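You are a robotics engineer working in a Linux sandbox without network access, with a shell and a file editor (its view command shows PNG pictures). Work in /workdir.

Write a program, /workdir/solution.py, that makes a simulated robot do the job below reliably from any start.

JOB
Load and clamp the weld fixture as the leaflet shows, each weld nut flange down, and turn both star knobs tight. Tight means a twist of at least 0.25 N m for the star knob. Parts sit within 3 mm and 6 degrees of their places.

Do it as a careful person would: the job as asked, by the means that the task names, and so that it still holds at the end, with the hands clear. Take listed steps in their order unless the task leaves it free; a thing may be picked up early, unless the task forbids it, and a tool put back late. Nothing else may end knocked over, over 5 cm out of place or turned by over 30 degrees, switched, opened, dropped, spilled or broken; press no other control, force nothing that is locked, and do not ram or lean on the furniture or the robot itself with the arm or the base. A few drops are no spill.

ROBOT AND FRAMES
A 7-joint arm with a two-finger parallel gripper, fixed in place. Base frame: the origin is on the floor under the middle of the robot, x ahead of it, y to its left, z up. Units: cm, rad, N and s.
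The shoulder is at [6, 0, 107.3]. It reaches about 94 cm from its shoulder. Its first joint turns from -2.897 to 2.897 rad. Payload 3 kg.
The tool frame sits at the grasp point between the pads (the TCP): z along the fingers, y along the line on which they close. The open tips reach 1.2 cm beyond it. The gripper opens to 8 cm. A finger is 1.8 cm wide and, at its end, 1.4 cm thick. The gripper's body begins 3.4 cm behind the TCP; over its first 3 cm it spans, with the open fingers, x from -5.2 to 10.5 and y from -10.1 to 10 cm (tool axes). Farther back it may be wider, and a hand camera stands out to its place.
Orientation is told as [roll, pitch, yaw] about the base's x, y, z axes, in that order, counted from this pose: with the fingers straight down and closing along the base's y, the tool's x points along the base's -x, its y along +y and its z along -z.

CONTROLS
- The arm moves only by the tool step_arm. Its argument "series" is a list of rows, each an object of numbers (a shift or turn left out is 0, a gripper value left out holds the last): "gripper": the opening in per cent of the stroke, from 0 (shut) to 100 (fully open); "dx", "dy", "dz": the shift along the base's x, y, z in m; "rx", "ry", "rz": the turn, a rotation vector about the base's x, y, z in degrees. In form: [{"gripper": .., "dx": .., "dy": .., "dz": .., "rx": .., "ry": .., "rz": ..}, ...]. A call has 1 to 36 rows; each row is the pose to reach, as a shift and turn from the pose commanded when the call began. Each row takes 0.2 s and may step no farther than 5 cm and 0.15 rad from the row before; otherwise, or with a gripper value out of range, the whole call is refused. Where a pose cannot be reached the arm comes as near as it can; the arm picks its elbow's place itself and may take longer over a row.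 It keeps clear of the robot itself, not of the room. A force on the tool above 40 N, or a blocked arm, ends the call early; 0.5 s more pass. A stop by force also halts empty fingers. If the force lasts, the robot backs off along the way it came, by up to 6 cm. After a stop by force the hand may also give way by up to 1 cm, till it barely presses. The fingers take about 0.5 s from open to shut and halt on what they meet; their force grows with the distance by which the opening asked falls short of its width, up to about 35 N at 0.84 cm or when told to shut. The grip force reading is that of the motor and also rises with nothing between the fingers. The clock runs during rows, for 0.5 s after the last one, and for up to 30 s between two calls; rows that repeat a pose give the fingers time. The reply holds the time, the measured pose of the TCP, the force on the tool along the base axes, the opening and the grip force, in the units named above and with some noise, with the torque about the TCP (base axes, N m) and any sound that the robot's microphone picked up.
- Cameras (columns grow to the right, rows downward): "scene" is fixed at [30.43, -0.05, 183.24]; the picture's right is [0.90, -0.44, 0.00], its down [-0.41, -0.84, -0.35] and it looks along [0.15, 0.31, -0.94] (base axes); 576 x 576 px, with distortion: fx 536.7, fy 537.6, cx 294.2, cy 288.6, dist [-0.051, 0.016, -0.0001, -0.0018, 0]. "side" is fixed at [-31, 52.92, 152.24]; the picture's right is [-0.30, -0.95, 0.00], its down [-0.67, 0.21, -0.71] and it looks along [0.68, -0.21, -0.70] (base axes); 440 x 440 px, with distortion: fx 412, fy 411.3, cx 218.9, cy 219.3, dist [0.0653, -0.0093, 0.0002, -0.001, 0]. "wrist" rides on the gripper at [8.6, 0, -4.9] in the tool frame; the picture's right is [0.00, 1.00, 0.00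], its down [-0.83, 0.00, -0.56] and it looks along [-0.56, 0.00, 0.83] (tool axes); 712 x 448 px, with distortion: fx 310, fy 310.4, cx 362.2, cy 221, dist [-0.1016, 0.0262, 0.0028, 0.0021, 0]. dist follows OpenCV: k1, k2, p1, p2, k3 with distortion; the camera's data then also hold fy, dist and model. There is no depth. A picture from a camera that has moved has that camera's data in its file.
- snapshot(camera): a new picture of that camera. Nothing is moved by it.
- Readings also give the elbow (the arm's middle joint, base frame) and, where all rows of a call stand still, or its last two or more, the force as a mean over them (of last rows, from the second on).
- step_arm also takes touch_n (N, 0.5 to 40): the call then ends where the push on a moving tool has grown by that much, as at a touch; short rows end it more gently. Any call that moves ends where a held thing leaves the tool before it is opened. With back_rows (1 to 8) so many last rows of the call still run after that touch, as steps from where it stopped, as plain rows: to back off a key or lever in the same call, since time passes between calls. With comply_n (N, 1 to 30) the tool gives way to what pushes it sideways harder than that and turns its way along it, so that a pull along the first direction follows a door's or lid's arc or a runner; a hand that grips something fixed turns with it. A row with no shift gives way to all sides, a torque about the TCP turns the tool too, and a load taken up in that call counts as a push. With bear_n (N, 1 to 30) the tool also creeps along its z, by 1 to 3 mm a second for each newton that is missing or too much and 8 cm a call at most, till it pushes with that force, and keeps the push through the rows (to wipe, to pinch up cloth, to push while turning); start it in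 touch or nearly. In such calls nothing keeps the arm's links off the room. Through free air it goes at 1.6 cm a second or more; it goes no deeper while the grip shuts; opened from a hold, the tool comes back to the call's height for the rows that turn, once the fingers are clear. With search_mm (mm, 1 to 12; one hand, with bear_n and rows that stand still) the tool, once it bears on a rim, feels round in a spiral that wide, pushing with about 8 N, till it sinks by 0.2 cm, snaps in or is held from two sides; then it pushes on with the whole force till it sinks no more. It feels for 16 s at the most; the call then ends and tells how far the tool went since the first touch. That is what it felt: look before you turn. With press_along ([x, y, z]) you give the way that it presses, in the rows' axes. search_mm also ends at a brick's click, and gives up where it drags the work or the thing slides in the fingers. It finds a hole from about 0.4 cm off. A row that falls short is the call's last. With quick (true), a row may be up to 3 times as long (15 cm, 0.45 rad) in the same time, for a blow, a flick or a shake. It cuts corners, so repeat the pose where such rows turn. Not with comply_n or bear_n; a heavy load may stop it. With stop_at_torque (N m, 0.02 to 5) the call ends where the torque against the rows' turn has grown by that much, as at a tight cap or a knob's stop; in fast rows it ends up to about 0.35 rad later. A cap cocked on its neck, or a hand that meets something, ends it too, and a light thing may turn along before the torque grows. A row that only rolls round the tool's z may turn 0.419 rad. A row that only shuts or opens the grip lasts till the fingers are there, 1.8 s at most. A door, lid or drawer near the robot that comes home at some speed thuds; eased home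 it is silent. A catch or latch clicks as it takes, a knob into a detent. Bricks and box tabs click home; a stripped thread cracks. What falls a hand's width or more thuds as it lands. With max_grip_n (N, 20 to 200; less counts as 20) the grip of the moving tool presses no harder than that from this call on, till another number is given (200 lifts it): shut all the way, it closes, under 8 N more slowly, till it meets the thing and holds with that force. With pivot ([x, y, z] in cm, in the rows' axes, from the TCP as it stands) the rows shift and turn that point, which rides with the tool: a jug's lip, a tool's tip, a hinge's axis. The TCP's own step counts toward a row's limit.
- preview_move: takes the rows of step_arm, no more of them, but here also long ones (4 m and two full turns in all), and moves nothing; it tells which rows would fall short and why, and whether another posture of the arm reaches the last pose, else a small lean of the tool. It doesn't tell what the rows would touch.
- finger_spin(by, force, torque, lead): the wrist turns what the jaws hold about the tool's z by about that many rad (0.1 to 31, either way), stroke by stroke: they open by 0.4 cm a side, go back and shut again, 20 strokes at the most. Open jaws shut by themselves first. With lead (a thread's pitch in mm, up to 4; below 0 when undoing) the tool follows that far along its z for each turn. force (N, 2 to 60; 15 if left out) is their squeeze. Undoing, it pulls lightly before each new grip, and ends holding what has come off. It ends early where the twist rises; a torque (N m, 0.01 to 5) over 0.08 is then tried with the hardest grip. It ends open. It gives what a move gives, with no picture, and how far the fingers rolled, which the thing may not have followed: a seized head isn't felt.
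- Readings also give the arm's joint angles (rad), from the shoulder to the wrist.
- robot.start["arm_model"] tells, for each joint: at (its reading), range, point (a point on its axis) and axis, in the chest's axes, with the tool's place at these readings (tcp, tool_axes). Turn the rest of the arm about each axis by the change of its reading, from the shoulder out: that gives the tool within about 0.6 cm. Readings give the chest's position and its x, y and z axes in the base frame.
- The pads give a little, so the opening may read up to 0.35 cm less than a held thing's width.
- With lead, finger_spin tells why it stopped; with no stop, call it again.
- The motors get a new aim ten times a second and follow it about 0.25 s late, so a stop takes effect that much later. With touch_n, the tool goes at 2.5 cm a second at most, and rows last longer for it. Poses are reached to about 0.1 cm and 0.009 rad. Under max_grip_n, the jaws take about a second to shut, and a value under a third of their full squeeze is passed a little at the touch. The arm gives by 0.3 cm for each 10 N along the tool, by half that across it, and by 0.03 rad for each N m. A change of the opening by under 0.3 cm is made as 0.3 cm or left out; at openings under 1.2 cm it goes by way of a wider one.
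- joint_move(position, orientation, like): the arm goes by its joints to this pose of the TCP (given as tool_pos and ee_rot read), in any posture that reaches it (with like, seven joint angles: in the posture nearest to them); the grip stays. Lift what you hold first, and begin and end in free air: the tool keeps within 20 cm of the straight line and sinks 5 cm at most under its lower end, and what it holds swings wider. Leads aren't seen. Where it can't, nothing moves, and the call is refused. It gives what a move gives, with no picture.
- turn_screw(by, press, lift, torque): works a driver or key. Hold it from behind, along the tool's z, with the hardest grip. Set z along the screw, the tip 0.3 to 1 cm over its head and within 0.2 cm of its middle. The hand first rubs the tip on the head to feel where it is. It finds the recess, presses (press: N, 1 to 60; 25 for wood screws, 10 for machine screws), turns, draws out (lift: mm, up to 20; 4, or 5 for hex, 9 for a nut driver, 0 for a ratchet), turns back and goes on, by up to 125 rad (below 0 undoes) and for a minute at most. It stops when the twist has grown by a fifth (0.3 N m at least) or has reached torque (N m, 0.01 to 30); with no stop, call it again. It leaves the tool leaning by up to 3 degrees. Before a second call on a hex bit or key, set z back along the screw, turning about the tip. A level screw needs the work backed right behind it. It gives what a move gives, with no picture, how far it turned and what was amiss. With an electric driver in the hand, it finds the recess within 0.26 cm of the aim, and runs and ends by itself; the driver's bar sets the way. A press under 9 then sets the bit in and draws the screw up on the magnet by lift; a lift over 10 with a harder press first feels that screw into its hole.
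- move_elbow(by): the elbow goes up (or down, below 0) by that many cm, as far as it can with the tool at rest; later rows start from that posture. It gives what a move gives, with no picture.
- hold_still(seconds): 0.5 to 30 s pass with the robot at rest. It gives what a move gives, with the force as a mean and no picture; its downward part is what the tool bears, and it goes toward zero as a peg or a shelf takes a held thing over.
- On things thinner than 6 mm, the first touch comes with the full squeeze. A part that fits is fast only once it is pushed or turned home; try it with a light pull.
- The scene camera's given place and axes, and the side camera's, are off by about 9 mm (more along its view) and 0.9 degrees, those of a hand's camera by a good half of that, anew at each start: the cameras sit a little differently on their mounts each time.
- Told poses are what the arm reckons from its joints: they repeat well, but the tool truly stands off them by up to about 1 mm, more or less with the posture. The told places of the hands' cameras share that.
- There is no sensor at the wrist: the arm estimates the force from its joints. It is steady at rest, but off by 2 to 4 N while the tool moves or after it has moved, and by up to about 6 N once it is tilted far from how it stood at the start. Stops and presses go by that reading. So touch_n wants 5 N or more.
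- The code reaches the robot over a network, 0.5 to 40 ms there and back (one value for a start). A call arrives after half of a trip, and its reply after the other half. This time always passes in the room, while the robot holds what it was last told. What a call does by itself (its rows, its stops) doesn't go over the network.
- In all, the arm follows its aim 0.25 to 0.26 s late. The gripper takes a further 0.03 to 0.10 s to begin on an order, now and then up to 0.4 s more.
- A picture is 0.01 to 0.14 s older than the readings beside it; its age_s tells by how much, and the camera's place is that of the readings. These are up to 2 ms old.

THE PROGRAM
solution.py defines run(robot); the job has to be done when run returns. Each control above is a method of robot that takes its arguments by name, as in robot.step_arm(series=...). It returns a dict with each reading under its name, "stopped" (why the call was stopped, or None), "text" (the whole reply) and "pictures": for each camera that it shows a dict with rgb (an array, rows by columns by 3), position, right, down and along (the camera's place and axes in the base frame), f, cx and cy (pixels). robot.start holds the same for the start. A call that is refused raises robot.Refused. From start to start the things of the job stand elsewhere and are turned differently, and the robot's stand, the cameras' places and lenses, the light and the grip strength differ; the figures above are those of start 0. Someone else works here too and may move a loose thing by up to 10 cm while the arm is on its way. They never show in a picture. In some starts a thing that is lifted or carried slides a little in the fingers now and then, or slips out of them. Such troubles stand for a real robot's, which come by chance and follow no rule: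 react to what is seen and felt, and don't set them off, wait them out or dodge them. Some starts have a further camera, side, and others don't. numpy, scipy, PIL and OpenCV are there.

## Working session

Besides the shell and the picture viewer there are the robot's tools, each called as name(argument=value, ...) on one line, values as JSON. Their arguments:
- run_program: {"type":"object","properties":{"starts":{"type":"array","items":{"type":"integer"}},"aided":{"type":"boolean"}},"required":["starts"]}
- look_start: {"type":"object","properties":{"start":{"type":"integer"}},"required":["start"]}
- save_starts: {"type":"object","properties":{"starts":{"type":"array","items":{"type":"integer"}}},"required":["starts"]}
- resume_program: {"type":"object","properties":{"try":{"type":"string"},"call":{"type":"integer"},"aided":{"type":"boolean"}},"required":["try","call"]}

Start 0 reads:
t: 0.0
tool_pos: [49.42, -12.49, 108.88]
ee_rot: [0.0, 0.0, 0.0]
wrist_force: [0.0, 0.0, 0.0]
ft_torque: [0.0, 0.0, 0.0]
gripper_width: 7.99
gripper_force: 0.0
joint angles: [-0.133, -0.305, -0.138, 2.351, -0.047, 1.094, -0.243]
elbow: [4.2, -0.91, 139.89]
chest position: [-0.0, -0.01, 107.29]
chest axes: [[1.0, 0.0, 0.0], [0.0, 1.0, 0.0], [0.0, 0.0, 1.0]]
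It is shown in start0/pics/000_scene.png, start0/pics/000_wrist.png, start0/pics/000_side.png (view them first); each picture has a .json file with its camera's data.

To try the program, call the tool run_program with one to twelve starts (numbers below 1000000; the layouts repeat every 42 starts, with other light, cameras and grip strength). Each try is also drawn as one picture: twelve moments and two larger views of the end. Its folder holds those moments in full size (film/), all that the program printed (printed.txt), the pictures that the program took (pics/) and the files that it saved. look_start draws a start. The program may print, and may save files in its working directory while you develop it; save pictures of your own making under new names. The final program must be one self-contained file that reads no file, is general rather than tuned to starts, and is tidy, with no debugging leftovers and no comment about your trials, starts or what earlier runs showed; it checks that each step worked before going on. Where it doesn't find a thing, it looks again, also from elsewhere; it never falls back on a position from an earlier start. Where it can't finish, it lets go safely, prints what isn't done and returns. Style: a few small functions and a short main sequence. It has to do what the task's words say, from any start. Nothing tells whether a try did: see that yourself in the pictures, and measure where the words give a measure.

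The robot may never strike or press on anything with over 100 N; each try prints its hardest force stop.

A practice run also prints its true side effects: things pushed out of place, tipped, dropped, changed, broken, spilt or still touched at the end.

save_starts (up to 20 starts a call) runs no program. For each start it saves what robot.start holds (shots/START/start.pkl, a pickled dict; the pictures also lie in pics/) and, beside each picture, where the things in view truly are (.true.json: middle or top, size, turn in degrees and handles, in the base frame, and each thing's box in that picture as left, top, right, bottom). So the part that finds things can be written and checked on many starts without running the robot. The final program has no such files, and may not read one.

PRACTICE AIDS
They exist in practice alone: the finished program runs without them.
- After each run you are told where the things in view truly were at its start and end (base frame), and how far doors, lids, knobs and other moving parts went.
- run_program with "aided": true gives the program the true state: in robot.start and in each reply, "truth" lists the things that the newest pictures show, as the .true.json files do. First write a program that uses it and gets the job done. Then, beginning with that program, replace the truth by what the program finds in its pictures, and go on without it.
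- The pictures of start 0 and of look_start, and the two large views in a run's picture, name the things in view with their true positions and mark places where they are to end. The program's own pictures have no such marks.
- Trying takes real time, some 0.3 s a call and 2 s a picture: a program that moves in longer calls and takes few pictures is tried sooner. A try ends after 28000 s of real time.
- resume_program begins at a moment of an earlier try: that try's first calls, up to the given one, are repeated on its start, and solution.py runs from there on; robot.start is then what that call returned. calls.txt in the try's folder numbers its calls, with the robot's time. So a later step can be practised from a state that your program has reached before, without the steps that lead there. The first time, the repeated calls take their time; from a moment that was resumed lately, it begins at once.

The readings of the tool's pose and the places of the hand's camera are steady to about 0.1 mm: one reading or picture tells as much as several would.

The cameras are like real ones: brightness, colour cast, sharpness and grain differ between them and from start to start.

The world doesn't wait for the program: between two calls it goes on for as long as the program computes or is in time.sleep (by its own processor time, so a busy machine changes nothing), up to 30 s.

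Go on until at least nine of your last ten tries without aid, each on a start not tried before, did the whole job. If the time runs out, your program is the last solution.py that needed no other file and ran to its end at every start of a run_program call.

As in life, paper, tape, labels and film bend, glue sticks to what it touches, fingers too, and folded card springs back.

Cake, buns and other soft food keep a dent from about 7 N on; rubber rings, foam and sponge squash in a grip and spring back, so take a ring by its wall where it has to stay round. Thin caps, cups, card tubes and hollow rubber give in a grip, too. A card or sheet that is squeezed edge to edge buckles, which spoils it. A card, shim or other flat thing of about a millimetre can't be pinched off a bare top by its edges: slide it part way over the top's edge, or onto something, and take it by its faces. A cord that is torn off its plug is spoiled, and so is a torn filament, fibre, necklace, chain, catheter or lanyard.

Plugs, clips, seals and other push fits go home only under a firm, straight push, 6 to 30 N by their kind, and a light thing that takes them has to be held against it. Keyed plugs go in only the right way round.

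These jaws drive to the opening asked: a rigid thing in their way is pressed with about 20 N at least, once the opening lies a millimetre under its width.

```bash
cd /workdir; ls -laR . | head -50; cat start0/pics/*.json; nproc; python3 --version; python3 -c "import numpy, scipy, cv2; print(numpy.__version__, scipy.__version__, cv2.__version__)"
```

```text
.:
total 16
drwxr-xr-x  4 agent agent 4096 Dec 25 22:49 .
drwxr-xr-x 22 root  root  4096 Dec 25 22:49 ..
drwxr-xr-x  2 agent agent 4096 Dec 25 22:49 pics
drwxr-xr-x  3 agent agent 4096 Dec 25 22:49 start0

./pics:
total 8
drwxr-xr-x 2 agent agent 4096 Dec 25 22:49 .
drwxr-xr-x 4 agent agent 4096 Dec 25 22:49 ..

./start0:
total 12
drwxr-xr-x 3 agent agent 4096 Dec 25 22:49 .
drwxr-xr-x 4 agent agent 4096 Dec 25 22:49 ..
drwxr-xr-x 2 agent agent 4096 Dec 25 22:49 pics

./start0/pics:
total 1156
drwxr-xr-x 2 agent agent   4096 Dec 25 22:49 .
drwxr-xr-x 3 agent agent   4096 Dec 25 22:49 ..
-rw-r--r-- 1 agent agent    274 Jan  1  1970 000_scene.json
-rw-r--r-- 1 agent agent 467801 Jan  1  1970 000_scene.png
-rw-r--r-- 1 agent agent    273 Jan  1  1970 000_side.json
-rw-r--r-- 1 agent agent 318034 Jan  1  1970 000_side.png
-rw-r--r-- 1 agent agent    271 Jan  1  1970 000_wrist.json
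-rw-r--r-- 1 agent agent 372690 Jan  1  1970 000_wrist.png
{"position": [30.43, -0.05, 183.24], "right": [0.8976, -0.4409, 0.0], "down": [-0.4129, -0.8405, -0.3508], "along": [0.1547, 0.3149, -0.9365], "f": 536.7, "cx": 294.2, "cy": 288.6, "fy": 537.6, "dist": [-0.051, 0.016, -0.0001, -0.0018, 0], "model": "radial", "age_s": 0.106}{"position": [-31.0, 52.92, 152.24], "right": [-0.2983, -0.9545, 0.0], "down": [-0.6698, 0.2093, -0.7124], "along": [0.68, -0.2125, -0.7017], "f": 412.0, "cx": 218.9, "cy": 219.3, "fy": 411.3, "dist": [0.0653, -0.0093, 0.0002, -0.001, 0], "model": "radial", "age_s": 0.092}{"position": [40.8, -12.51, 113.84], "right": [0.0001, 1.0, 0.0013], "down": [0.8275, -0.0007, 0.5614], "along": [0.5614, 0.0011, -0.8275], "f": 310.0, "cx": 362.2, "cy": 221.0, "fy": 310.4, "dist": [-0.1016, 0.0262, 0.0028, 0.0021, 0], "model": "radial", "age_s": 0.093}2
Python 3.13.15
2.3.5 1.16.1 4.12.0
```

View /workdir/start0/pics/000_scene.png

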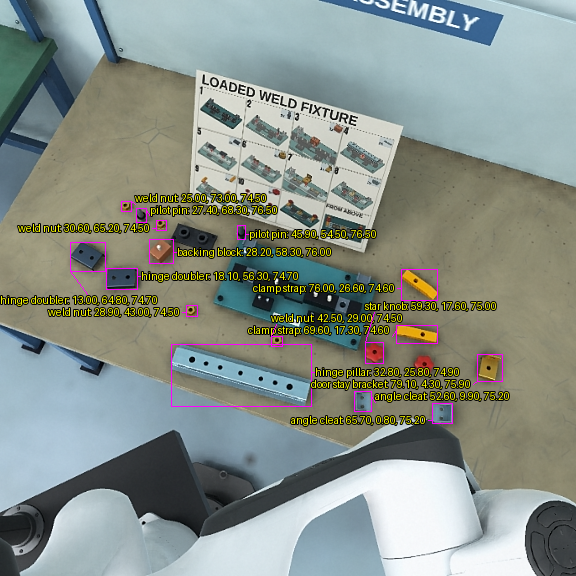

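View /workdir/start0/pics/000_wrist.png

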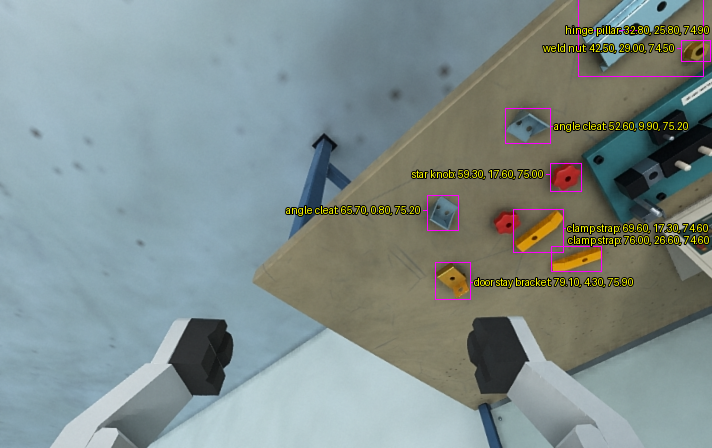

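View /workdir/start0/pics/000_side.png

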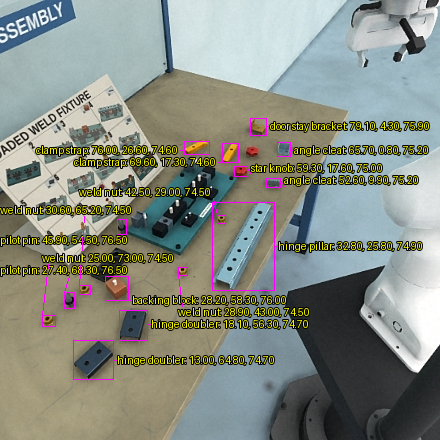

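save_starts(starts=[0,1,2,3,4,5,6,7,8,9,10,11,12,13,14,15,16,17,18,19])

```text
shots/0: start.pkl, pics/000_scene.true.json, pics/000_wrist.true.json, pics/000_side.true.json
shots/1: start.pkl, pics/000_scene.true.json, pics/000_wrist.true.json, pics/000_side.true.json
shots/2: start.pkl, pics/000_scene.true.json, pics/000_wrist.true.json, pics/000_side.true.json
shots/3: start.pkl, pics/000_scene.true.json, pics/000_wrist.true.json, pics/000_side.true.json
shots/4: start.pkl, pics/000_scene.true.json, pics/000_wrist.true.json, pics/000_side.true.json
shots/5: start.pkl, pics/000_scene.true.json, pics/000_wrist.true.json, pics/000_side.true.json
shots/6: start.pkl, pics/000_scene.true.json, pics/000_wrist.true.json, pics/000_side.true.json
shots/7: start.pkl, pics/000_scene.true.json, pics/000_wrist.true.json, pics/000_side.true.json
shots/8: start.pkl, pics/000_scene.true.json, pics/000_wrist.true.json, pics/000_side.true.json
shots/9: start.pkl, pics/000_scene.true.json, pics/000_wrist.true.json, pics/000_side.true.json
shots/10: start.pkl, pics/000_scene.true.json, pics/000_wrist.true.json, pics/000_side.true.json
shots/11: start.pkl, pics/000_scene.true.json, pics/000_wrist.true.json, pics/000_side.true.json
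shots/12: start.pkl, pics/000_scene.true.json, pics/000_wrist.true.json, pics/000_side.true.json
shots/13: start.pkl, pics/000_scene.true.json, pics/000_wrist.true.json, pics/000_side.true.json
shots/14: start.pkl, pics/000_scene.true.json, pics/000_wrist.true.json, pics/000_side.true.json
shots/15: start.pkl, pics/000_scene.true.json, pics/000_wrist.true.json, pics/000_side.true.json
shots/16: start.pkl, pics/000_scene.true.json, pics/000_wrist.true.json, pics/000_side.true.json
shots/17: start.pkl, pics/000_scene.true.json, pics/000_wrist.true.json, pics/000_side.true.json
shots/18: start.pkl, pics/000_scene.true.json, pics/000_wrist.true.json, pics/000_side.true.json
shots/19: start.pkl, pics/000_scene.true.json, pics/000_wrist.true.json, pics/000_side.true.json
```

look_start(start=1)

```text
t: 0.0
tool_pos: [35.93, -32.58, 104.16]
ee_rot: [0.002, 0.0, 0.0]
wrist_force: [0.0, 0.0, 0.0]
ft_torque: [0.0, 0.0, 0.0]
gripper_width: 7.99
gripper_force: 0.1
joint angles: [0.225, -0.518, -0.988, 2.433, -0.492, 1.07, -0.443]
elbow: [-3.9, -9.31, 136.99]
chest position: [-0.01, -0.0, 107.28]
chest axes: [[1.0, 0.0, 0.0], [0.0, 1.0, 0.0], [0.0, 0.0, 1.0]]
pictures: runs/002_start1/pics/000_scene.png, runs/002_start1/pics/000_wrist.png, runs/002_start1/pics/000_side.png
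```

```bash
cd /workdir; ls shots/0 shots/0/pics; cat shots/0/pics/000_scene.true.json | python3 -m json.tool | tr -d ' \n' | sed 's/},{/},\n{/g'; echo; python3 -c "
import pickle
d=pickle.load(open('shots/0/start.pkl','rb'))
for k,v in d.items():
    if k=='pictures':
        for c,p in v.items(): print(c,{a:(b if a!='rgb' else b.shape) for a,b in p.items()})
    else: print(k,v)
"
```

```text
shots/0:
pics
start.pkl

shots/0/pics:
000_scene.json
000_scene.png
000_scene.true.json
000_side.json
000_side.png
000_side.true.json
000_wrist.json
000_wrist.png
000_wrist.true.json
{"time_s":0.0,"things":[{"name":"backingblock","centre":[28.2,58.3,76.0],"size":[4.0,3.0,4.0],"yaw":-155.0,"tilt":0,"foot_top_z":[74.0,78.0],"box":[149,239,173,263]},
{"name":"hingepillar","centre":[32.8,25.8,74.9],"size":[28.4,5.6,1.9],"yaw":138.0,"tilt":0,"foot_top_z":[74.0,75.9],"box":[171,344,311,406]},
{"name":"doorstaybracket","centre":[79.1,4.3,75.9],"size":[3.4,4.2,3.9],"yaw":-44.0,"tilt":0,"foot_top_z":[74.0,77.8],"box":[477,354,502,381]},
{"name":"pilotpin","centre":[45.9,54.5,76.5],"size":[2.0,2.0,5.0],"yaw":100.0,"tilt":0,"foot_top_z":[74.0,79.0],"box":[237,225,245,239]},
{"name":"hingedoubler","centre":[18.1,56.3,74.7],"size":[6.0,4.2,1.4],"yaw":-23.0,"tilt":0,"foot_top_z":[74.0,75.3],"box":[106,268,137,289]},
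{"name":"anglecleat","centre":[52.6,9.9,75.2],"size":[3.6,3.4,2.4],"yaw":-116.0,"tilt":0,"foot_top_z":[74.0,76.4],"box":[354,391,371,411]},
{"name":"clampstrap","centre":[76.0,26.6,74.6],"size":[2.0,8.4,1.2],"yaw":25.0,"tilt":0,"foot_top_z":[74.0,75.2],"box":[401,269,437,300]},
{"name":"pilotpin","centre":[27.4,68.3,76.5],"size":[2.0,2.0,5.0],"yaw":-146.0,"tilt":0,"foot_top_z":[74.0,79.0],"box":[136,208,146,222]},
{"name":"hingedoubler","centre":[13.0,64.8,74.7],"size":[6.0,4.2,1.4],"yaw":-56.0,"tilt":0,"foot_top_z":[74.0,75.3],"box":[70,242,105,271]},
{"name":"anglecleat","centre":[65.7,0.8,75.2],"size":[3.6,3.4,2.4],"yaw":57.0,"tilt":0,"foot_top_z":[74.0,76.4],"box":[432,403,452,423]},
{"name":"clampstrap","centre":[69.6,17.3,74.6],"size":[2.0,8.4,1.2],"yaw":-130.0,"tilt":0,"foot_top_z":[74.0,75.2],"box":[396,325,437,343]},
{"name":"weldnut","centre":[25.0,73.0,74.5],"size":[2.2,2.2,1.0],"yaw":75.0,"tilt":0,"foot_top_z":[74.0,75.0],"box":[121,201,131,211]},
{"name":"weldnut","centre":[42.5,29.0,74.5],"size":[2.2,2.2,1.0],"yaw":136.0,"tilt":0,"foot_top_z":[74.0,75.0],"box":[271,336,282,346]},
{"name":"weldnut","centre":[30.6,65.2,74.5],"size":[2.2,2.2,1.0],"yaw":-38.0,"tilt":0,"foot_top_z":[74.0,75.0],"box":[156,220,166,230]},
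{"name":"weldnut","centre":[28.9,43.0,74.5],"size":[2.2,2.2,1.0],"yaw":-160.0,"tilt":0,"foot_top_z":[74.0,75.0],"box":[186,305,197,316]},
{"name":"starknob","centre":[59.3,17.6,75.0],"size":[3.9,3.4,2.1],"yaw":64.0,"tilt":0,"foot_top_z":[74.0,76.1],"box":[365,342,383,363]}]}
stopped None
text t: 0.0
tool_pos: [49.42, -12.49, 108.88]
ee_rot: [0.0, 0.0, 0.0]
wrist_force: [0.0, 0.0, 0.0]
ft_torque: [0.0, 0.0, 0.0]
gripper_width: 7.99
gripper_force: 0.0
joint angles: [-0.133, -0.305, -0.138, 2.351, -0.047, 1.094, -0.243]
elbow: [4.2, -0.91, 139.89]
chest position: [-0.0, -0.01, 107.29]
chest axes: [[1.0, 0.0, 0.0], [0.0, 1.0, 0.0], [0.0, 0.0, 1.0]]
t 0.0
tool_pos [49.42, -12.49, 108.88]
ee_rot [0.0, 0.0, 0.0]
wrist_force [0.0, 0.0, 0.0]
ft_torque [0.0, 0.0, 0.0]
gripper_width 7.99
gripper_force 0.0
joint angles [-0.133, -0.305, -0.138, 2.351, -0.047, 1.094, -0.243]
elbow [4.2, -0.91, 139.89]
chest position [-0.0, -0.01, 107.29]
chest axes [[1.0, 0.0, 0.0], [0.0, 1.0, 0.0], [0.0, 0.0, 1.0]]
scene {'position': array([ 3.0430e+01, -5.0000e-02,  1.8324e+02]), 'right': array([ 0.8976, -0.4409,  0.    ]), 'down': array([-0.4129, -0.8405, -0.3508]), 'along': array([ 0.1547,  0.3149, -0.9365]), 'f': 536.7, 'cx': 294.2, 'cy': 288.6, 'fy': 537.6, 'dist': array([-0.051 ,  0.016 , -0.0001, -0.0018,  0.    ]), 'model': 'radial', 'age_s': 0.106, 'rgb': (576, 576, 3)}
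wrist {'position': array([ 40.8 , -12.51, 113.84]), 'right': array([1.0e-04, 1.0e+00, 1.3e-03]), 'down': array([ 8.275e-01, -7.000e-04,  5.614e-01]), 'along': array([ 0.5614,  0.0011, -0.8275]), 'f': 310.0, 'cx': 362.2, 'cy': 221.0, 'fy': 310.4, 'dist': array([-0.1016,  0.0262,  0.0028,  0.0021,  0.    ]), 'model': 'radial', 'age_s': 0.093, 'rgb': (448, 712, 3)}
side {'position': array([-31.  ,  52.92, 152.24]), 'right': array([-0.2983, -0.9545,  0.    ]), 'down': array([-0.6698,  0.2093, -0.7124]), 'along': array([ 0.68  , -0.2125, -0.7017]), 'f': 412.0, 'cx': 218.9, 'cy': 219.3, 'fy': 411.3, 'dist': array([ 0.0653, -0.0093,  0.0002, -0.001 ,  0.    ]), 'model': 'radial', 'age_s': 0.092, 'rgb': (440, 440, 3)}
arm_model {'at': [-0.13282, -0.30473, -0.13736, 2.35026, -0.04625, 1.09415, -0.24225], 'range': [[-2.86234, 2.86234], [-1.72788, 1.72788], [-2.86234, 2.86234], [0.10472, 3.03687], [-2.86234, 2.86234], [-0.57596, 3.12414], [-3.64774, 2.07694]], 'point': [[6.0, 0.0, 0.0], [6.0, 0.0, 0.0], [-3.4, 1.26, 30.14], [4.18, -0.9, 32.6], [40.87, -10.37, 22.29], [40.87, -10.37, 22.29], [49.42, -12.48, 11.59]], 'axis': [[0.0, 0.0, 1.0], [0.1324, 0.9912, 0.0], [-0.2975, 0.0397, 0.9539], [0.2606, 0.9646, 0.0411], [0.8624, -0.2134, -0.459], [0.2402, 0.9707, -0.0001], [-0.0002, 0.0, -1.0]], 'slides': [False, False, False, False, False, False, False], 'tcp': [49.41, -12.48, 1.59], 'tool_axes': [[-1.0, 0.0002, 0.0002], [0.0002, 1.0, 0.0], [-0.0002, 0.0, -1.0]]}
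```

View /workdir/runs/002_start1/pics/000_scene.png

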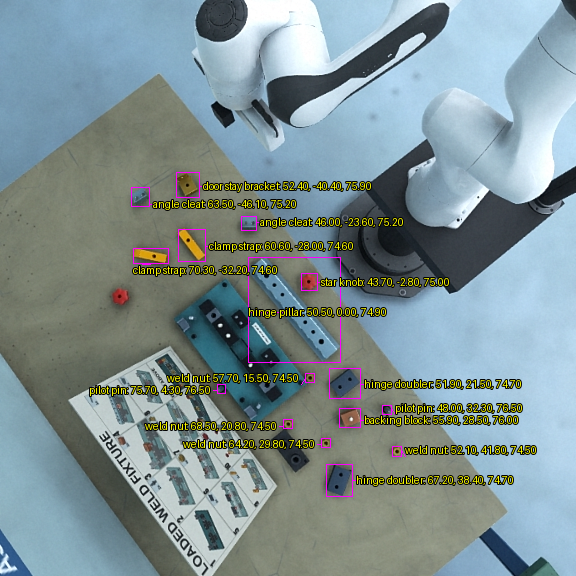

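```bash
cd /workdir; mkdir -p v; cat > mont.py <<'E'
import pickle,cv2,numpy as np,sys
def load(s): return pickle.load(open(f'shots/{s}/start.pkl','rb'))
ims=[load(s)['pictures']['scene']['rgb'] for s in range(12)]
m=np.vstack([np.hstack(ims[i*4:i*4+4]) for i in range(3)])
cv2.imwrite('v/m.png',m[...,::-1])
a=load(0)['pictures']['scene']['rgb'][50:440,50:530]
cv2.imwrite('v/a.png',cv2.resize(a,None,fx=3,fy=3,interpolation=cv2.INTER_CUBIC)[...,::-1])
for s in range(20):
    d=load(s); print(s,d['tool_pos'],d['ee_rot'],list(d['pictures']),d['pictures']['scene']['position'],d['pictures']['scene']['f'],d['pictures']['wrist']['f'],d['pictures']['wrist']['rgb'].shape, d['chest position'])
E
python3 mont.py
```

```text
0 [49.42, -12.49, 108.88] [0.0, 0.0, 0.0] ['scene', 'wrist', 'side'] [ 3.0430e+01 -5.0000e-02  1.8324e+02] 536.7 310.0 (448, 712, 3) [-0.0, -0.01, 107.29]
1 [35.93, -32.58, 104.16] [0.002, 0.0, 0.0] ['scene', 'wrist', 'side'] [ 53.61   5.17 186.89] 466.0 310.0 (448, 712, 3) [-0.01, -0.0, 107.28]
2 [42.23, 12.68, 109.21] [0.0, 0.0, 0.0] ['scene', 'wrist', 'side'] [ 47.63  27.59 188.86] 525.3 310.0 (448, 712, 3) [-0.01, 0.01, 107.3]
3 [2.25, 52.33, 110.4] [0.0, 0.0, 0.0] ['scene', 'wrist', 'side'] [ 25.13   5.57 193.3 ] 467.7 310.0 (448, 712, 3) [-0.0, -0.01, 107.3]
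4 [32.97, -26.39, 105.83] [0.002, 0.0, 0.0] ['scene', 'wrist', 'side'] [ 30.26  -9.04 188.32] 473.1 310.0 (448, 712, 3) [0.01, 0.0, 107.33]
5 [20.32, 44.5, 105.65] [0.0, 0.0, 0.0] ['scene', 'wrist', 'side'] [ 40.98   2.48 188.88] 406.8 310.0 (448, 712, 3) [-0.01, -0.01, 107.3]
6 [38.02, 30.05, 101.52] [-0.002, 0.002, 0.0] ['scene', 'wrist', 'side'] [ 21.03  17.85 190.92] 525.8 310.0 (448, 712, 3) [0.01, -0.01, 107.3]
7 [40.3, 7.8, 110.21] [0.002, 0.0, -0.002] ['scene', 'wrist', 'side'] [ 15.24  27.09 218.31] 693.9 310.0 (448, 712, 3) [0.0, -0.0, 107.29]
8 [38.82, 13.2, 106.9] [-0.002, -0.002, 0.0] ['scene', 'wrist', 'side'] [-21.08  33.39 213.59] 716.5 310.0 (448, 712, 3) [0.01, -0.0, 107.31]
9 [49.49, 25.66, 107.63] [0.0, 0.0, 0.0] ['scene', 'wrist', 'side'] [ 24.35  10.48 217.75] 612.1 310.0 (448, 712, 3) [0.01, -0.0, 107.29]
10 [39.01, -28.81, 102.39] [0.0, 0.0, 0.0] ['scene', 'wrist', 'side'] [ 31.36  11.52 188.7 ] 484.7 310.0 (448, 712, 3) [0.0, 0.0, 107.31]
11 [-0.95, 39.56, 100.46] [0.002, 0.003, -0.005] ['scene', 'wrist', 'side'] [  0.51  20.49 217.78] 672.5 310.0 (448, 712, 3) [-0.0, -0.01, 107.3]
12 [48.31, 5.43, 102.85] [0.0, 0.0, 0.0] ['scene', 'wrist', 'side'] [ 43.75  45.   187.64] 527.5 310.0 (448, 712, 3) [0.0, -0.0, 107.31]
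13 [39.92, 24.9, 107.27] [0.0, 0.0, 0.002] ['scene', 'wrist', 'side'] [ 39.65  -1.36 185.93] 510.5 310.0 (448, 712, 3) [-0.0, 0.01, 107.29]
14 [24.04, -35.75, 109.67] [0.0, 0.0, -0.002] ['scene', 'wrist', 'side'] [ 25.7    6.92 185.06] 498.3 310.0 (448, 712, 3) [-0.0, 0.0, 107.29]
15 [36.1, 9.5, 111.18] [0.0, -0.002, 0.002] ['scene', 'wrist', 'side'] [ 69.14  50.89 184.54] 503.5 310.0 (448, 712, 3) [-0.01, -0.01, 107.3]
16 [10.65, 37.56, 108.2] [0.0, 0.0, 0.0] ['scene', 'wrist', 'side'] [-21.34  45.22 214.35] 641.0 310.0 (448, 712, 3) [-0.01, 0.01, 107.32]
17 [29.57, 39.74, 104.55] [0.002, -0.002, 0.0] ['scene', 'wrist', 'side'] [-36.76  56.04 159.05] 500.1 310.0 (448, 712, 3) [-0.0, 0.01, 107.31]
18 [2.71, 45.56, 110.42] [0.0, 0.0, 0.0] ['scene', 'wrist', 'side'] [ 16.88   8.53 188.01] 449.9 310.0 (448, 712, 3) [0.0, 0.0, 107.3]
19 [14.56, 41.41, 102.29] [0.004, 0.0, 0.0] ['scene', 'wrist', 'side'] [ 20.89  60.1  224.18] 679.9 310.0 (448, 712, 3) [-0.02, -0.0, 107.29]
```

View /workdir/v/m.png

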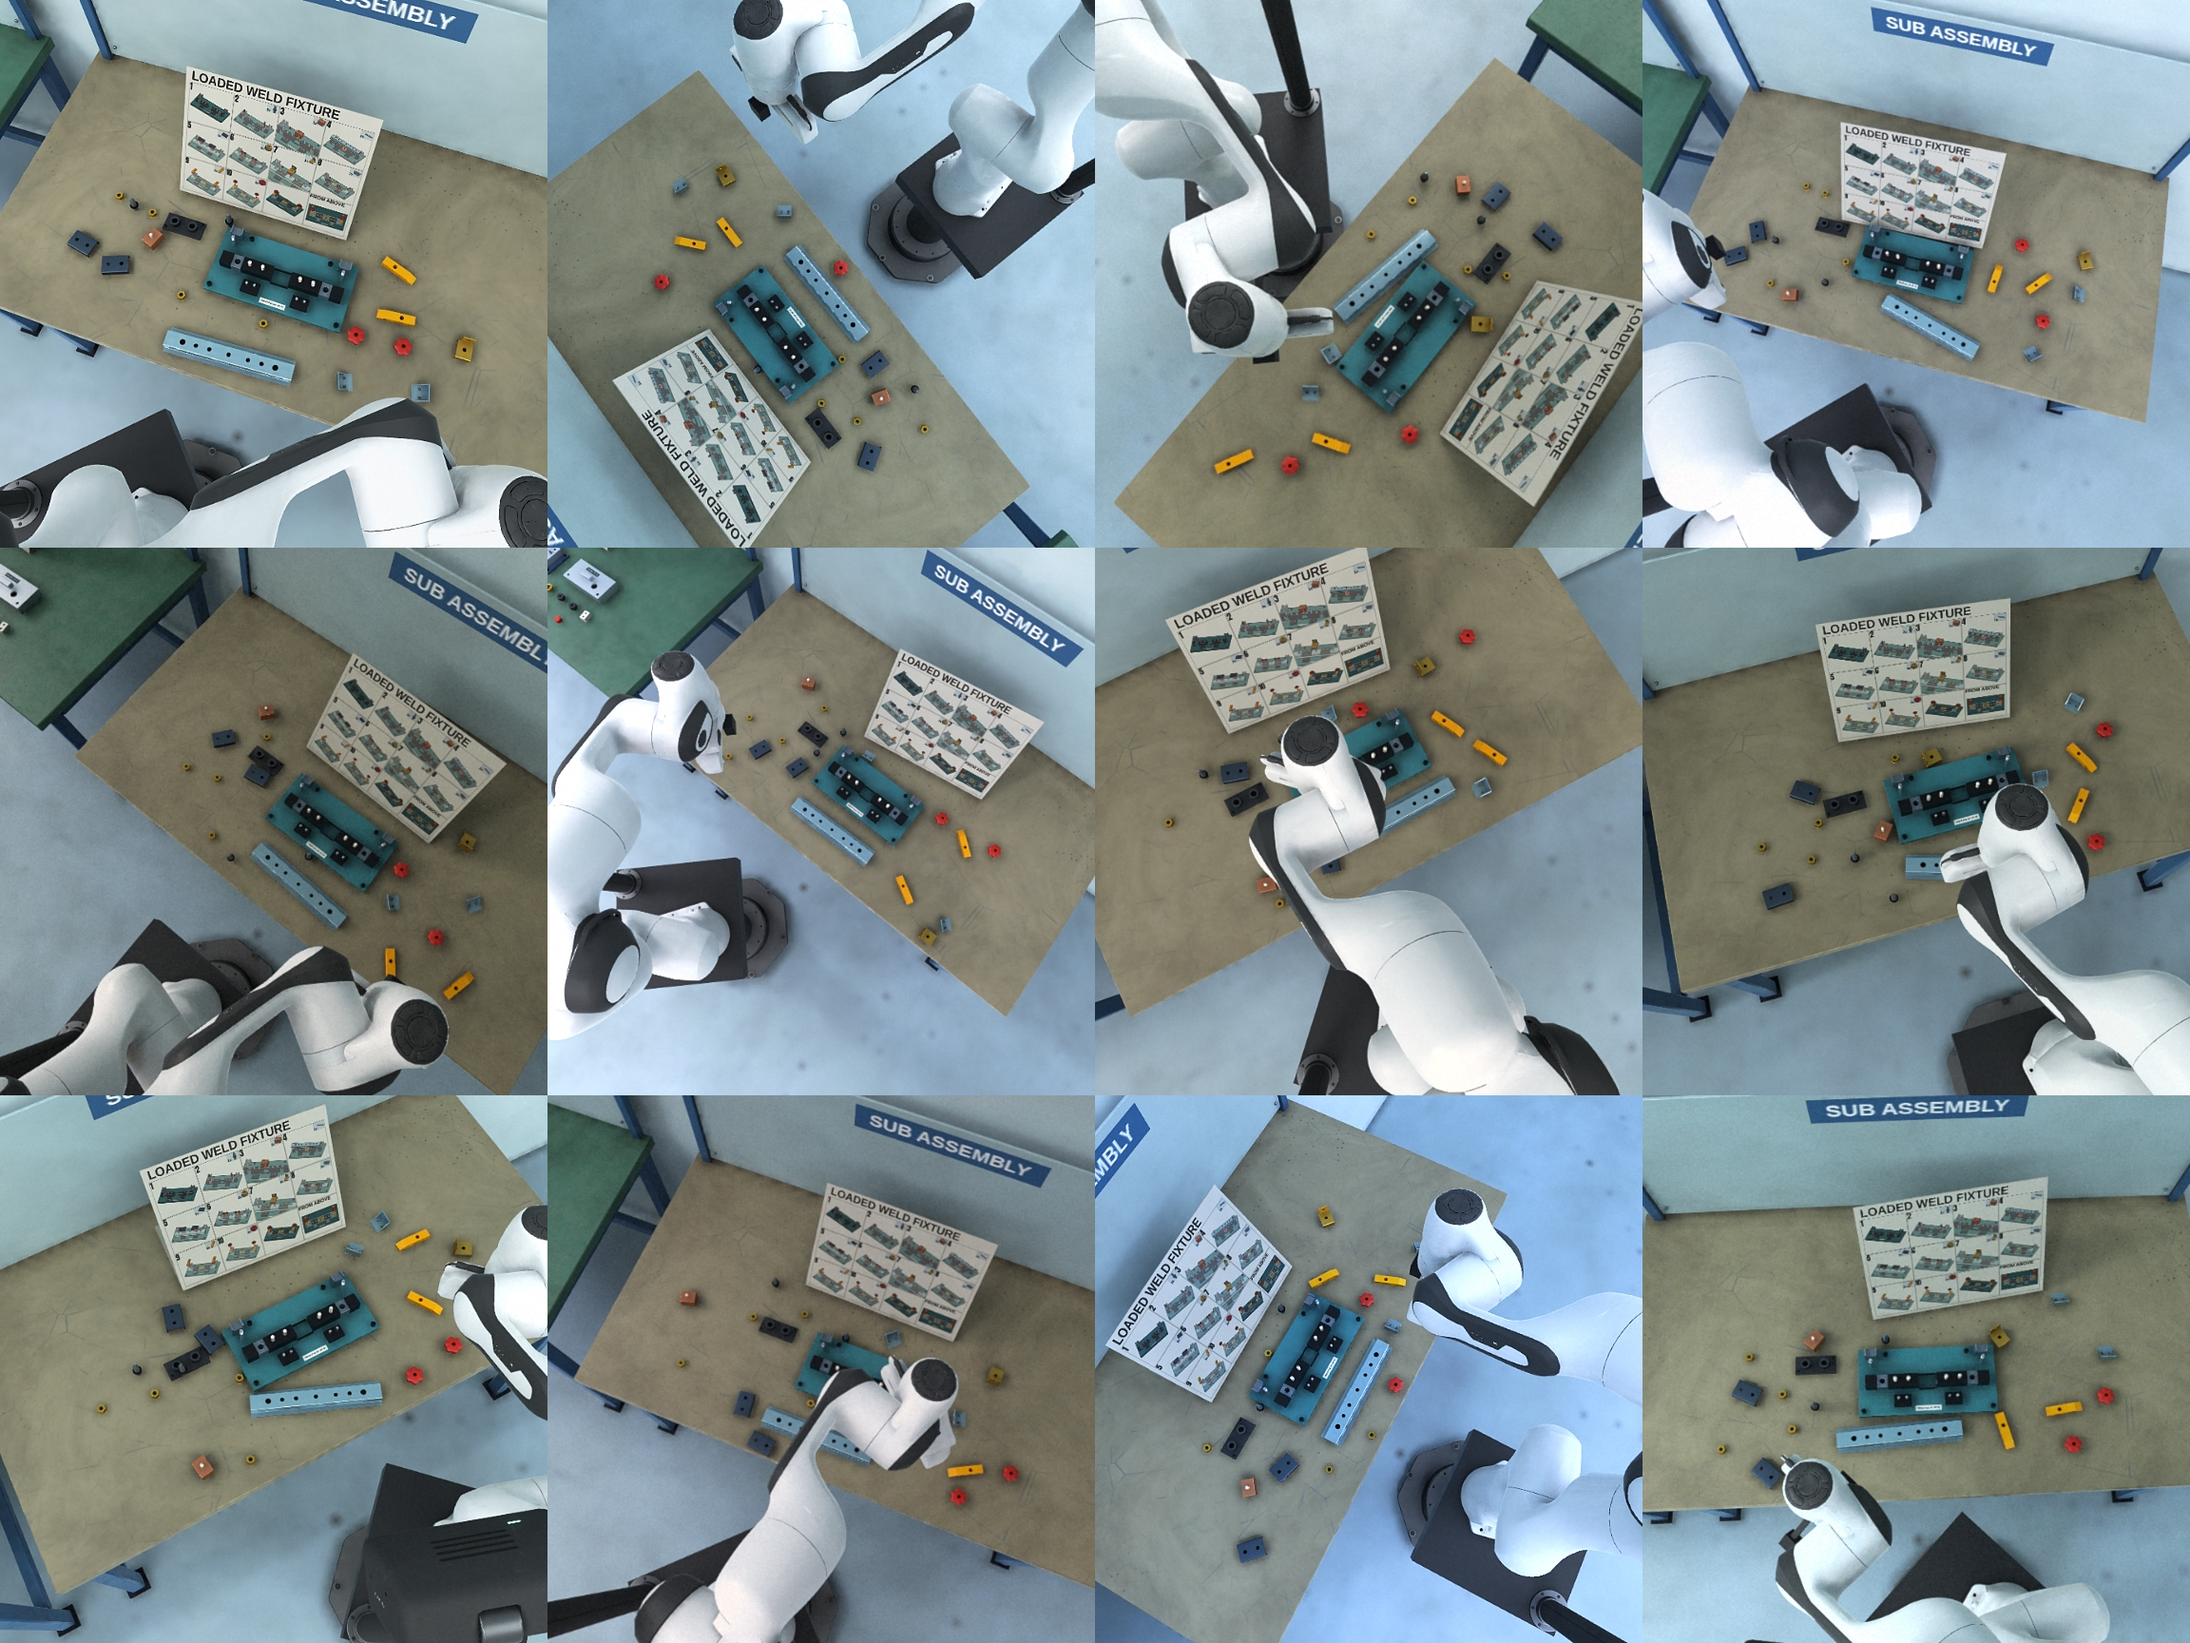

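View /workdir/v/a.png

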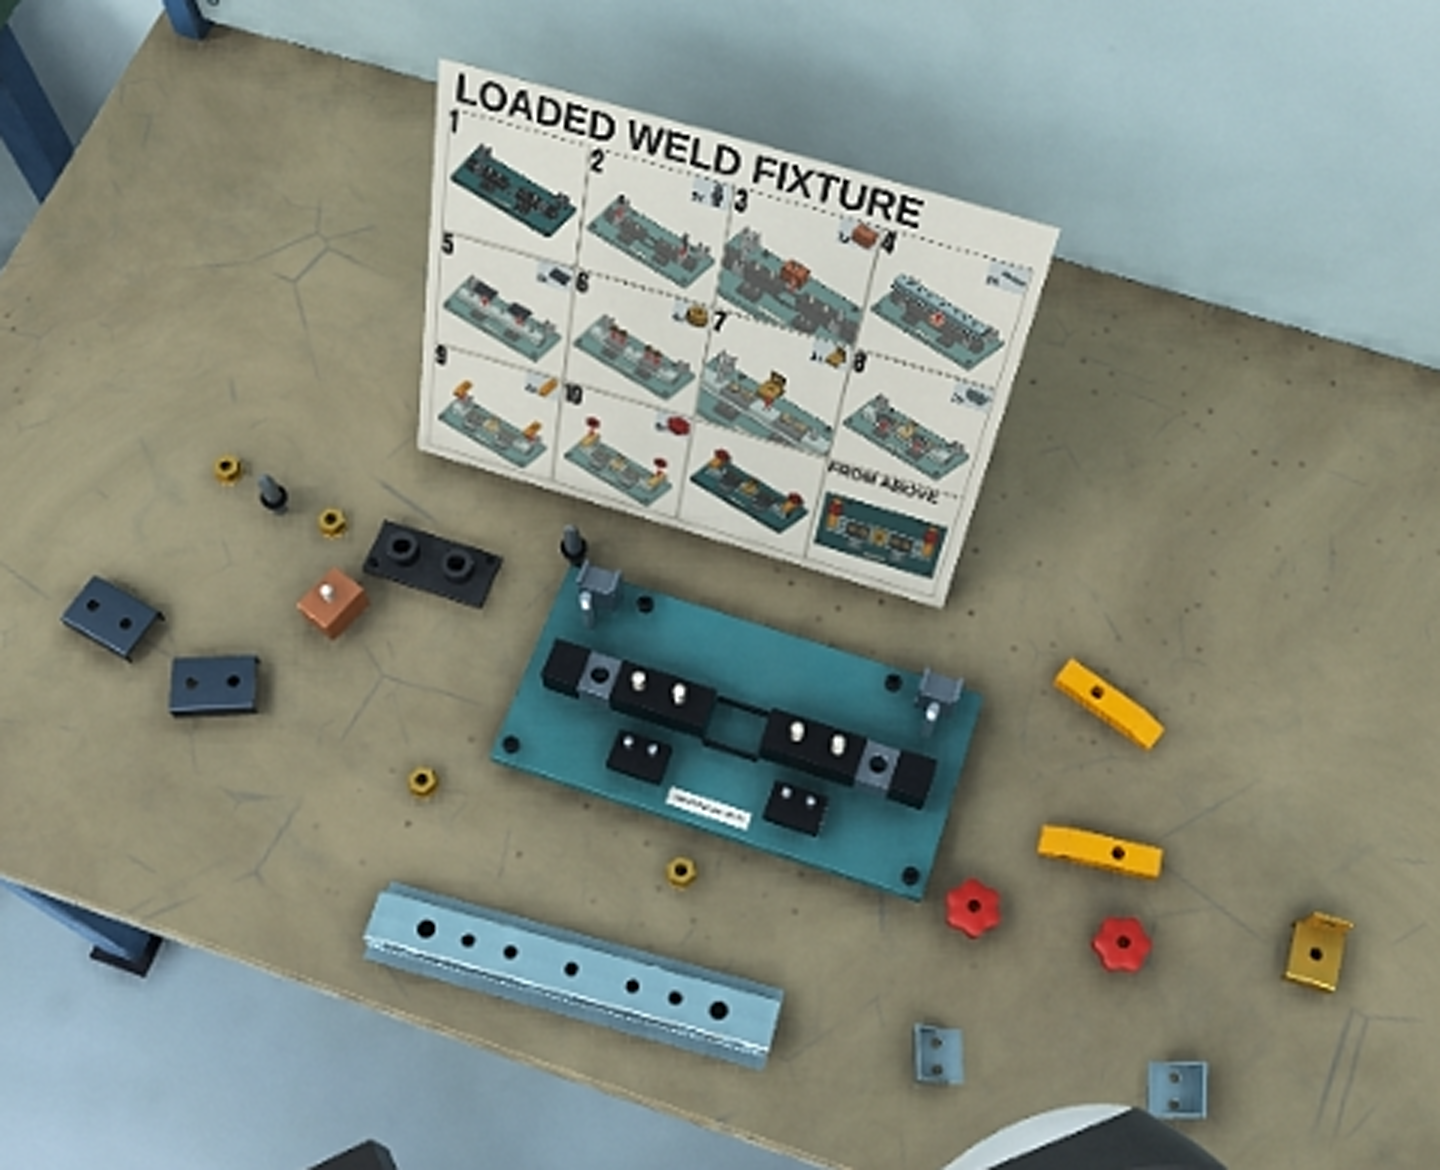

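save_starts(starts=[20,21,22,23,24,25,26,27,28,29,30,31,32,33,34,35,36,37,38,39])

```text
shots/20: start.pkl, pics/000_scene.true.json, pics/000_wrist.true.json, pics/000_side.true.json
shots/21: start.pkl, pics/000_scene.true.json, pics/000_wrist.true.json, pics/000_side.true.json
shots/22: start.pkl, pics/000_scene.true.json, pics/000_wrist.true.json, pics/000_side.true.json
shots/23: start.pkl, pics/000_scene.true.json, pics/000_wrist.true.json, pics/000_side.true.json
shots/24: start.pkl, pics/000_scene.true.json, pics/000_wrist.true.json, pics/000_side.true.json
shots/25: start.pkl, pics/000_scene.true.json, pics/000_wrist.true.json, pics/000_side.true.json
shots/26: start.pkl, pics/000_scene.true.json, pics/000_wrist.true.json, pics/000_side.true.json
shots/27: start.pkl, pics/000_scene.true.json, pics/000_wrist.true.json, pics/000_side.true.json
shots/28: start.pkl, pics/000_scene.true.json, pics/000_wrist.true.json, pics/000_side.true.json
shots/29: start.pkl, pics/000_scene.true.json, pics/000_wrist.true.json, pics/000_side.true.json
shots/30: start.pkl, pics/000_scene.true.json, pics/000_wrist.true.json, pics/000_side.true.json
shots/31: start.pkl, pics/000_scene.true.json, pics/000_wrist.true.json, pics/000_side.true.json
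shots/32: start.pkl, pics/000_scene.true.json, pics/000_wrist.true.json, pics/000_side.true.json
shots/33: start.pkl, pics/000_scene.true.json, pics/000_wrist.true.json, pics/000_side.true.json
shots/34: start.pkl, pics/000_scene.true.json, pics/000_wrist.true.json, pics/000_side.true.json
shots/35: start.pkl, pics/000_scene.true.json, pics/000_wrist.true.json, pics/000_side.true.json
shots/36: start.pkl, pics/000_scene.true.json, pics/000_wrist.true.json, pics/000_side.true.json
shots/37: start.pkl, pics/000_scene.true.json, pics/000_wrist.true.json, pics/000_side.true.json
shots/38: start.pkl, pics/000_scene.true.json, pics/000_wrist.true.json, pics/000_side.true.json
shots/39: start.pkl, pics/000_scene.true.json, pics/000_wrist.true.json, pics/000_side.true.json
```

```bash
cd /workdir; cat > tr.py <<'E'
import json,glob,collections,numpy as np,pickle
names=collections.defaultdict(set)
for s in range(40):
    T={}
    for f in glob.glob(f'shots/{s}/pics/*.true.json'):
        for t in json.load(open(f))['things']:
            T[(t['name'],tuple(t.get('centre',t.get('top'))))]=t
    for t in T.values():
        names[t['name']].add((tuple(t['size']),t.get('tilt'),tuple(t.get('foot_top_z',())),tuple(sorted(t.keys()))))
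    r=[np.hypot(t['centre'][0]-6,t['centre'][1]) for t in T.values()]
    a=[np.degrees(np.arctan2(t['centre'][1],t['centre'][0]-6)) for t in T.values()]
    d=pickle.load(open(f'shots/{s}/start.pkl','rb'))
    print(s,len(T),round(min(r)),round(max(r)),round(min(a)),round(max(a)),list(d['pictures']),d['chest position'],d['arm_model']['point'][0])
for n,v in names.items():
    print(n)
    for x in v: print('   ',x)
E
python3 tr.py
```

```text
0 16 37 75 1 84 ['scene', 'wrist', 'side'] [-0.0, -0.01, 107.29] [6.0, 0.0, 0.0]
1 16 38 74 -41 42 ['scene', 'wrist', 'side'] [-0.01, -0.0, 107.28] [6.0, 0.0, 0.0]
2 16 34 75 -4 89 ['scene', 'wrist', 'side'] [-0.01, 0.01, 107.3] [6.0, 0.0, 0.0]
3 16 42 85 6 94 ['scene', 'wrist', 'side'] [-0.0, -0.01, 107.3] [6.0, 0.0, 0.0]
4 16 38 81 -47 42 ['scene', 'wrist', 'side'] [0.01, 0.0, 107.33] [6.0, 0.0, 0.0]
5 16 48 85 -7 80 ['scene', 'wrist', 'side'] [-0.01, -0.01, 107.3] [6.0, 0.0, 0.0]
6 16 37 77 0 75 ['scene', 'wrist', 'side'] [0.01, -0.01, 107.3] [6.0, 0.0, 0.0]
7 16 44 81 -27 46 ['scene', 'wrist', 'side'] [0.0, -0.0, 107.29] [6.0, 0.0, 0.0]
8 16 37 84 14 92 ['scene', 'wrist', 'side'] [0.01, -0.0, 107.31] [6.0, 0.0, 0.0]
9 16 42 85 7 87 ['scene', 'wrist', 'side'] [0.01, -0.0, 107.29] [6.0, 0.0, 0.0]
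10 16 32 86 -50 39 ['scene', 'wrist', 'side'] [0.0, 0.0, 107.31] [6.0, 0.0, 0.0]
11 16 40 82 18 103 ['scene', 'wrist', 'side'] [-0.0, -0.01, 107.3] [6.0, 0.0, 0.0]
12 16 34 82 3 89 ['scene', 'wrist', 'side'] [0.0, -0.0, 107.31] [6.0, 0.0, 0.0]
13 16 43 89 -32 46 ['scene', 'wrist', 'side'] [-0.0, 0.01, 107.29] [6.0, 0.0, 0.0]
14 16 26 70 -55 40 ['scene', 'wrist', 'side'] [-0.0, 0.0, 107.29] [6.0, 0.0, 0.0]
15 16 34 78 -4 86 ['scene', 'wrist', 'side'] [-0.01, -0.01, 107.3] [6.0, 0.0, 0.0]
16 16 41 77 5 102 ['scene', 'wrist', 'side'] [-0.01, 0.01, 107.32] [6.0, 0.0, 0.0]
17 16 31 81 14 97 ['scene', 'wrist', 'side'] [-0.0, 0.01, 107.31] [6.0, 0.0, 0.0]
18 16 35 86 -2 96 ['scene', 'wrist', 'side'] [0.0, 0.0, 107.3] [6.0, 0.0, 0.0]
19 16 37 74 -5 102 ['scene', 'wrist', 'side'] [-0.02, -0.0, 107.29] [6.0, 0.0, 0.0]
20 16 42 82 2 93 ['scene', 'wrist', 'side'] [0.01, 0.01, 107.3] [6.0, 0.0, 0.0]
21 16 44 83 2 87 ['scene', 'wrist', 'side'] [0.0, -0.02, 107.32] [6.0, 0.0, 0.0]
22 16 33 84 -4 100 ['scene', 'wrist', 'side'] [0.0, 0.01, 107.31] [6.0, 0.0, 0.0]
23 16 37 83 -6 74 ['scene', 'wrist', 'side'] [-0.0, 0.0, 107.31] [6.0, 0.0, 0.0]
24 16 44 83 -10 77 ['scene', 'wrist', 'side'] [0.01, -0.0, 107.3] [6.0, 0.0, 0.0]
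25 16 39 87 7 83 ['scene', 'wrist', 'side'] [0.01, 0.01, 107.29] [6.0, 0.0, 0.0]
26 16 34 76 -53 40 ['scene', 'wrist', 'side'] [-0.0, -0.02, 107.3] [6.0, 0.0, 0.0]
27 16 35 76 -11 89 ['scene', 'wrist', 'side'] [-0.0, -0.0, 107.3] [6.0, 0.0, 0.0]
28 16 38 85 15 92 ['scene', 'wrist', 'side'] [0.0, 0.01, 107.31] [6.0, 0.0, 0.0]
29 16 33 78 -50 47 ['scene', 'wrist', 'side'] [0.0, 0.01, 107.29] [6.0, 0.0, 0.0]
30 16 45 84 2 82 ['scene', 'wrist', 'side'] [-0.01, -0.01, 107.29] [6.0, 0.0, 0.0]
31 16 29 70 -39 53 ['scene', 'wrist', 'side'] [0.0, 0.0, 107.28] [6.0, 0.0, 0.0]
32 16 42 86 1 88 ['scene', 'wrist', 'side'] [0.01, 0.02, 107.3] [6.0, 0.0, 0.0]
33 16 35 87 -30 61 ['scene', 'wrist', 'side'] [-0.0, -0.0, 107.31] [6.0, 0.0, 0.0]
34 16 33 84 9 91 ['scene', 'wrist', 'side'] [-0.0, -0.0, 107.31] [6.0, 0.0, 0.0]
35 16 50 85 4 89 ['scene', 'wrist', 'side'] [0.01, 0.01, 107.3] [6.0, 0.0, 0.0]
36 16 37 81 8 84 ['scene', 'wrist', 'side'] [0.01, 0.0, 107.3] [6.0, 0.0, 0.0]
37 16 38 87 13 97 ['scene', 'wrist', 'side'] [0.0, 0.02, 107.28] [6.0, 0.0, 0.0]
38 16 33 81 6 89 ['scene', 'wrist', 'side'] [0.02, 0.0, 107.28] [6.0, 0.0, 0.0]
39 16 34 82 -2 96 ['scene', 'wrist', 'side'] [0.01, 0.01, 107.28] [6.0, 0.0, 0.0]
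backing block
    ((4.0, 3.0, 4.0), 0, (74.0, 78.0), ('centre', 'foot_top_z', 'name', 'size', 'tilt', 'yaw'))
    ((4.0, 3.0, 4.0), 0, (74.0, 78.0), ('box', 'centre', 'foot_top_z', 'name', 'size', 'tilt', 'yaw'))
hinge pillar
    ((28.4, 5.6, 1.9), 0, (74.0, 75.9), ('box', 'centre', 'foot_top_z', 'name', 'size', 'tilt', 'yaw'))
door stay bracket
    ((3.4, 4.2, 3.9), 0, (74.0, 77.8), ('box', 'centre', 'foot_top_z', 'name', 'size', 'tilt', 'yaw'))
pilot pin
    ((2.0, 2.0, 5.0), 0, (74.0, 79.0), ('box', 'centre', 'foot_top_z', 'name', 'size', 'tilt', 'yaw'))
    ((2.0, 2.0, 5.0), 0, (74.6, 79.6), ('box', 'centre', 'foot_top_z', 'name', 'size', 'tilt', 'yaw'))
    ((2.0, 2.0, 5.0), 26, (73.7, 79.2), ('box', 'centre', 'foot_top_z', 'name', 'size', 'tilt', 'yaw'))
    ((2.0, 2.0, 5.0), 0, (74.0, 79.0), ('centre', 'foot_top_z', 'name', 'size', 'tilt', 'yaw'))
    ((2.0, 2.0, 5.0), 26, (73.6, 79.3), ('box', 'centre', 'foot_top_z', 'name', 'size', 'tilt', 'yaw'))
hinge doubler
    ((6.0, 4.2, 1.4), 0, (74.0, 75.3), ('box', 'centre', 'foot_top_z', 'name', 'size', 'tilt', 'yaw'))
angle cleat
    ((3.6, 3.4, 2.4), 0, (74.0, 76.4), ('box', 'centre', 'foot_top_z', 'name', 'size', 'tilt', 'yaw'))
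clamp strap
    ((2.0, 8.4, 1.2), 0, (74.0, 75.2), ('centre', 'foot_top_z', 'name', 'size', 'tilt', 'yaw'))
    ((2.0, 8.4, 1.2), 0, (74.0, 75.2), ('box', 'centre', 'foot_top_z', 'name', 'size', 'tilt', 'yaw'))
weld nut
    ((2.2, 2.2, 1.0), 0, (74.0, 75.0), ('box', 'centre', 'foot_top_z', 'name', 'size', 'tilt', 'yaw'))
    ((2.2, 2.2, 1.0), 0, (74.0, 75.0), ('centre', 'foot_top_z', 'name', 'size', 'tilt', 'yaw'))
star knob
    ((3.9, 3.4, 2.1), 0, (74.0, 76.1), ('box', 'centre', 'foot_top_z', 'name', 'size', 'tilt', 'yaw'))
    ((3.9, 3.4, 2.1), 0, (74.0, 76.1), ('centre', 'foot_top_z', 'name', 'size', 'tilt', 'yaw'))
```

save_starts(starts=[40,41,42,43,44,45,46,47,48,49,50,51,52,53,54,55,56,57,58,59])

```text
shots/40: start.pkl, pics/000_scene.true.json, pics/000_wrist.true.json, pics/000_side.true.json
shots/41: start.pkl, pics/000_scene.true.json, pics/000_wrist.true.json, pics/000_side.true.json
shots/42: start.pkl, pics/000_scene.true.json, pics/000_wrist.true.json, pics/000_side.true.json
shots/43: start.pkl, pics/000_scene.true.json, pics/000_wrist.true.json, pics/000_side.true.json
shots/44: start.pkl, pics/000_scene.true.json, pics/000_wrist.true.json, pics/000_side.true.json
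shots/45: start.pkl, pics/000_scene.true.json, pics/000_wrist.true.json, pics/000_side.true.json
shots/46: start.pkl, pics/000_scene.true.json, pics/000_wrist.true.json, pics/000_side.true.json
shots/47: start.pkl, pics/000_scene.true.json, pics/000_wrist.true.json, pics/000_side.true.json
shots/48: start.pkl, pics/000_scene.true.json, pics/000_wrist.true.json, pics/000_side.true.json
shots/49: start.pkl, pics/000_scene.true.json, pics/000_wrist.true.json, pics/000_side.true.json
shots/50: start.pkl, pics/000_scene.true.json, pics/000_wrist.true.json, pics/000_side.true.json
shots/51: start.pkl, pics/000_scene.true.json, pics/000_wrist.true.json, pics/000_side.true.json
shots/52: start.pkl, pics/000_scene.true.json, pics/000_wrist.true.json, pics/000_side.true.json
shots/53: start.pkl, pics/000_scene.true.json, pics/000_wrist.true.json, pics/000_side.true.json
shots/54: start.pkl, pics/000_scene.true.json, pics/000_wrist.true.json, pics/000_side.true.json
shots/55: start.pkl, pics/000_scene.true.json, pics/000_wrist.true.json, pics/000_side.true.json
shots/56: start.pkl, pics/000_scene.true.json, pics/000_wrist.true.json, pics/000_side.true.json
shots/57: start.pkl, pics/000_scene.true.json, pics/000_wrist.true.json, pics/000_side.true.json
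shots/58: start.pkl, pics/000_scene.true.json, pics/000_wrist.true.json, pics/000_side.true.json
shots/59: start.pkl, pics/000_scene.true.json, pics/000_wrist.true.json, pics/000_side.true.json
```

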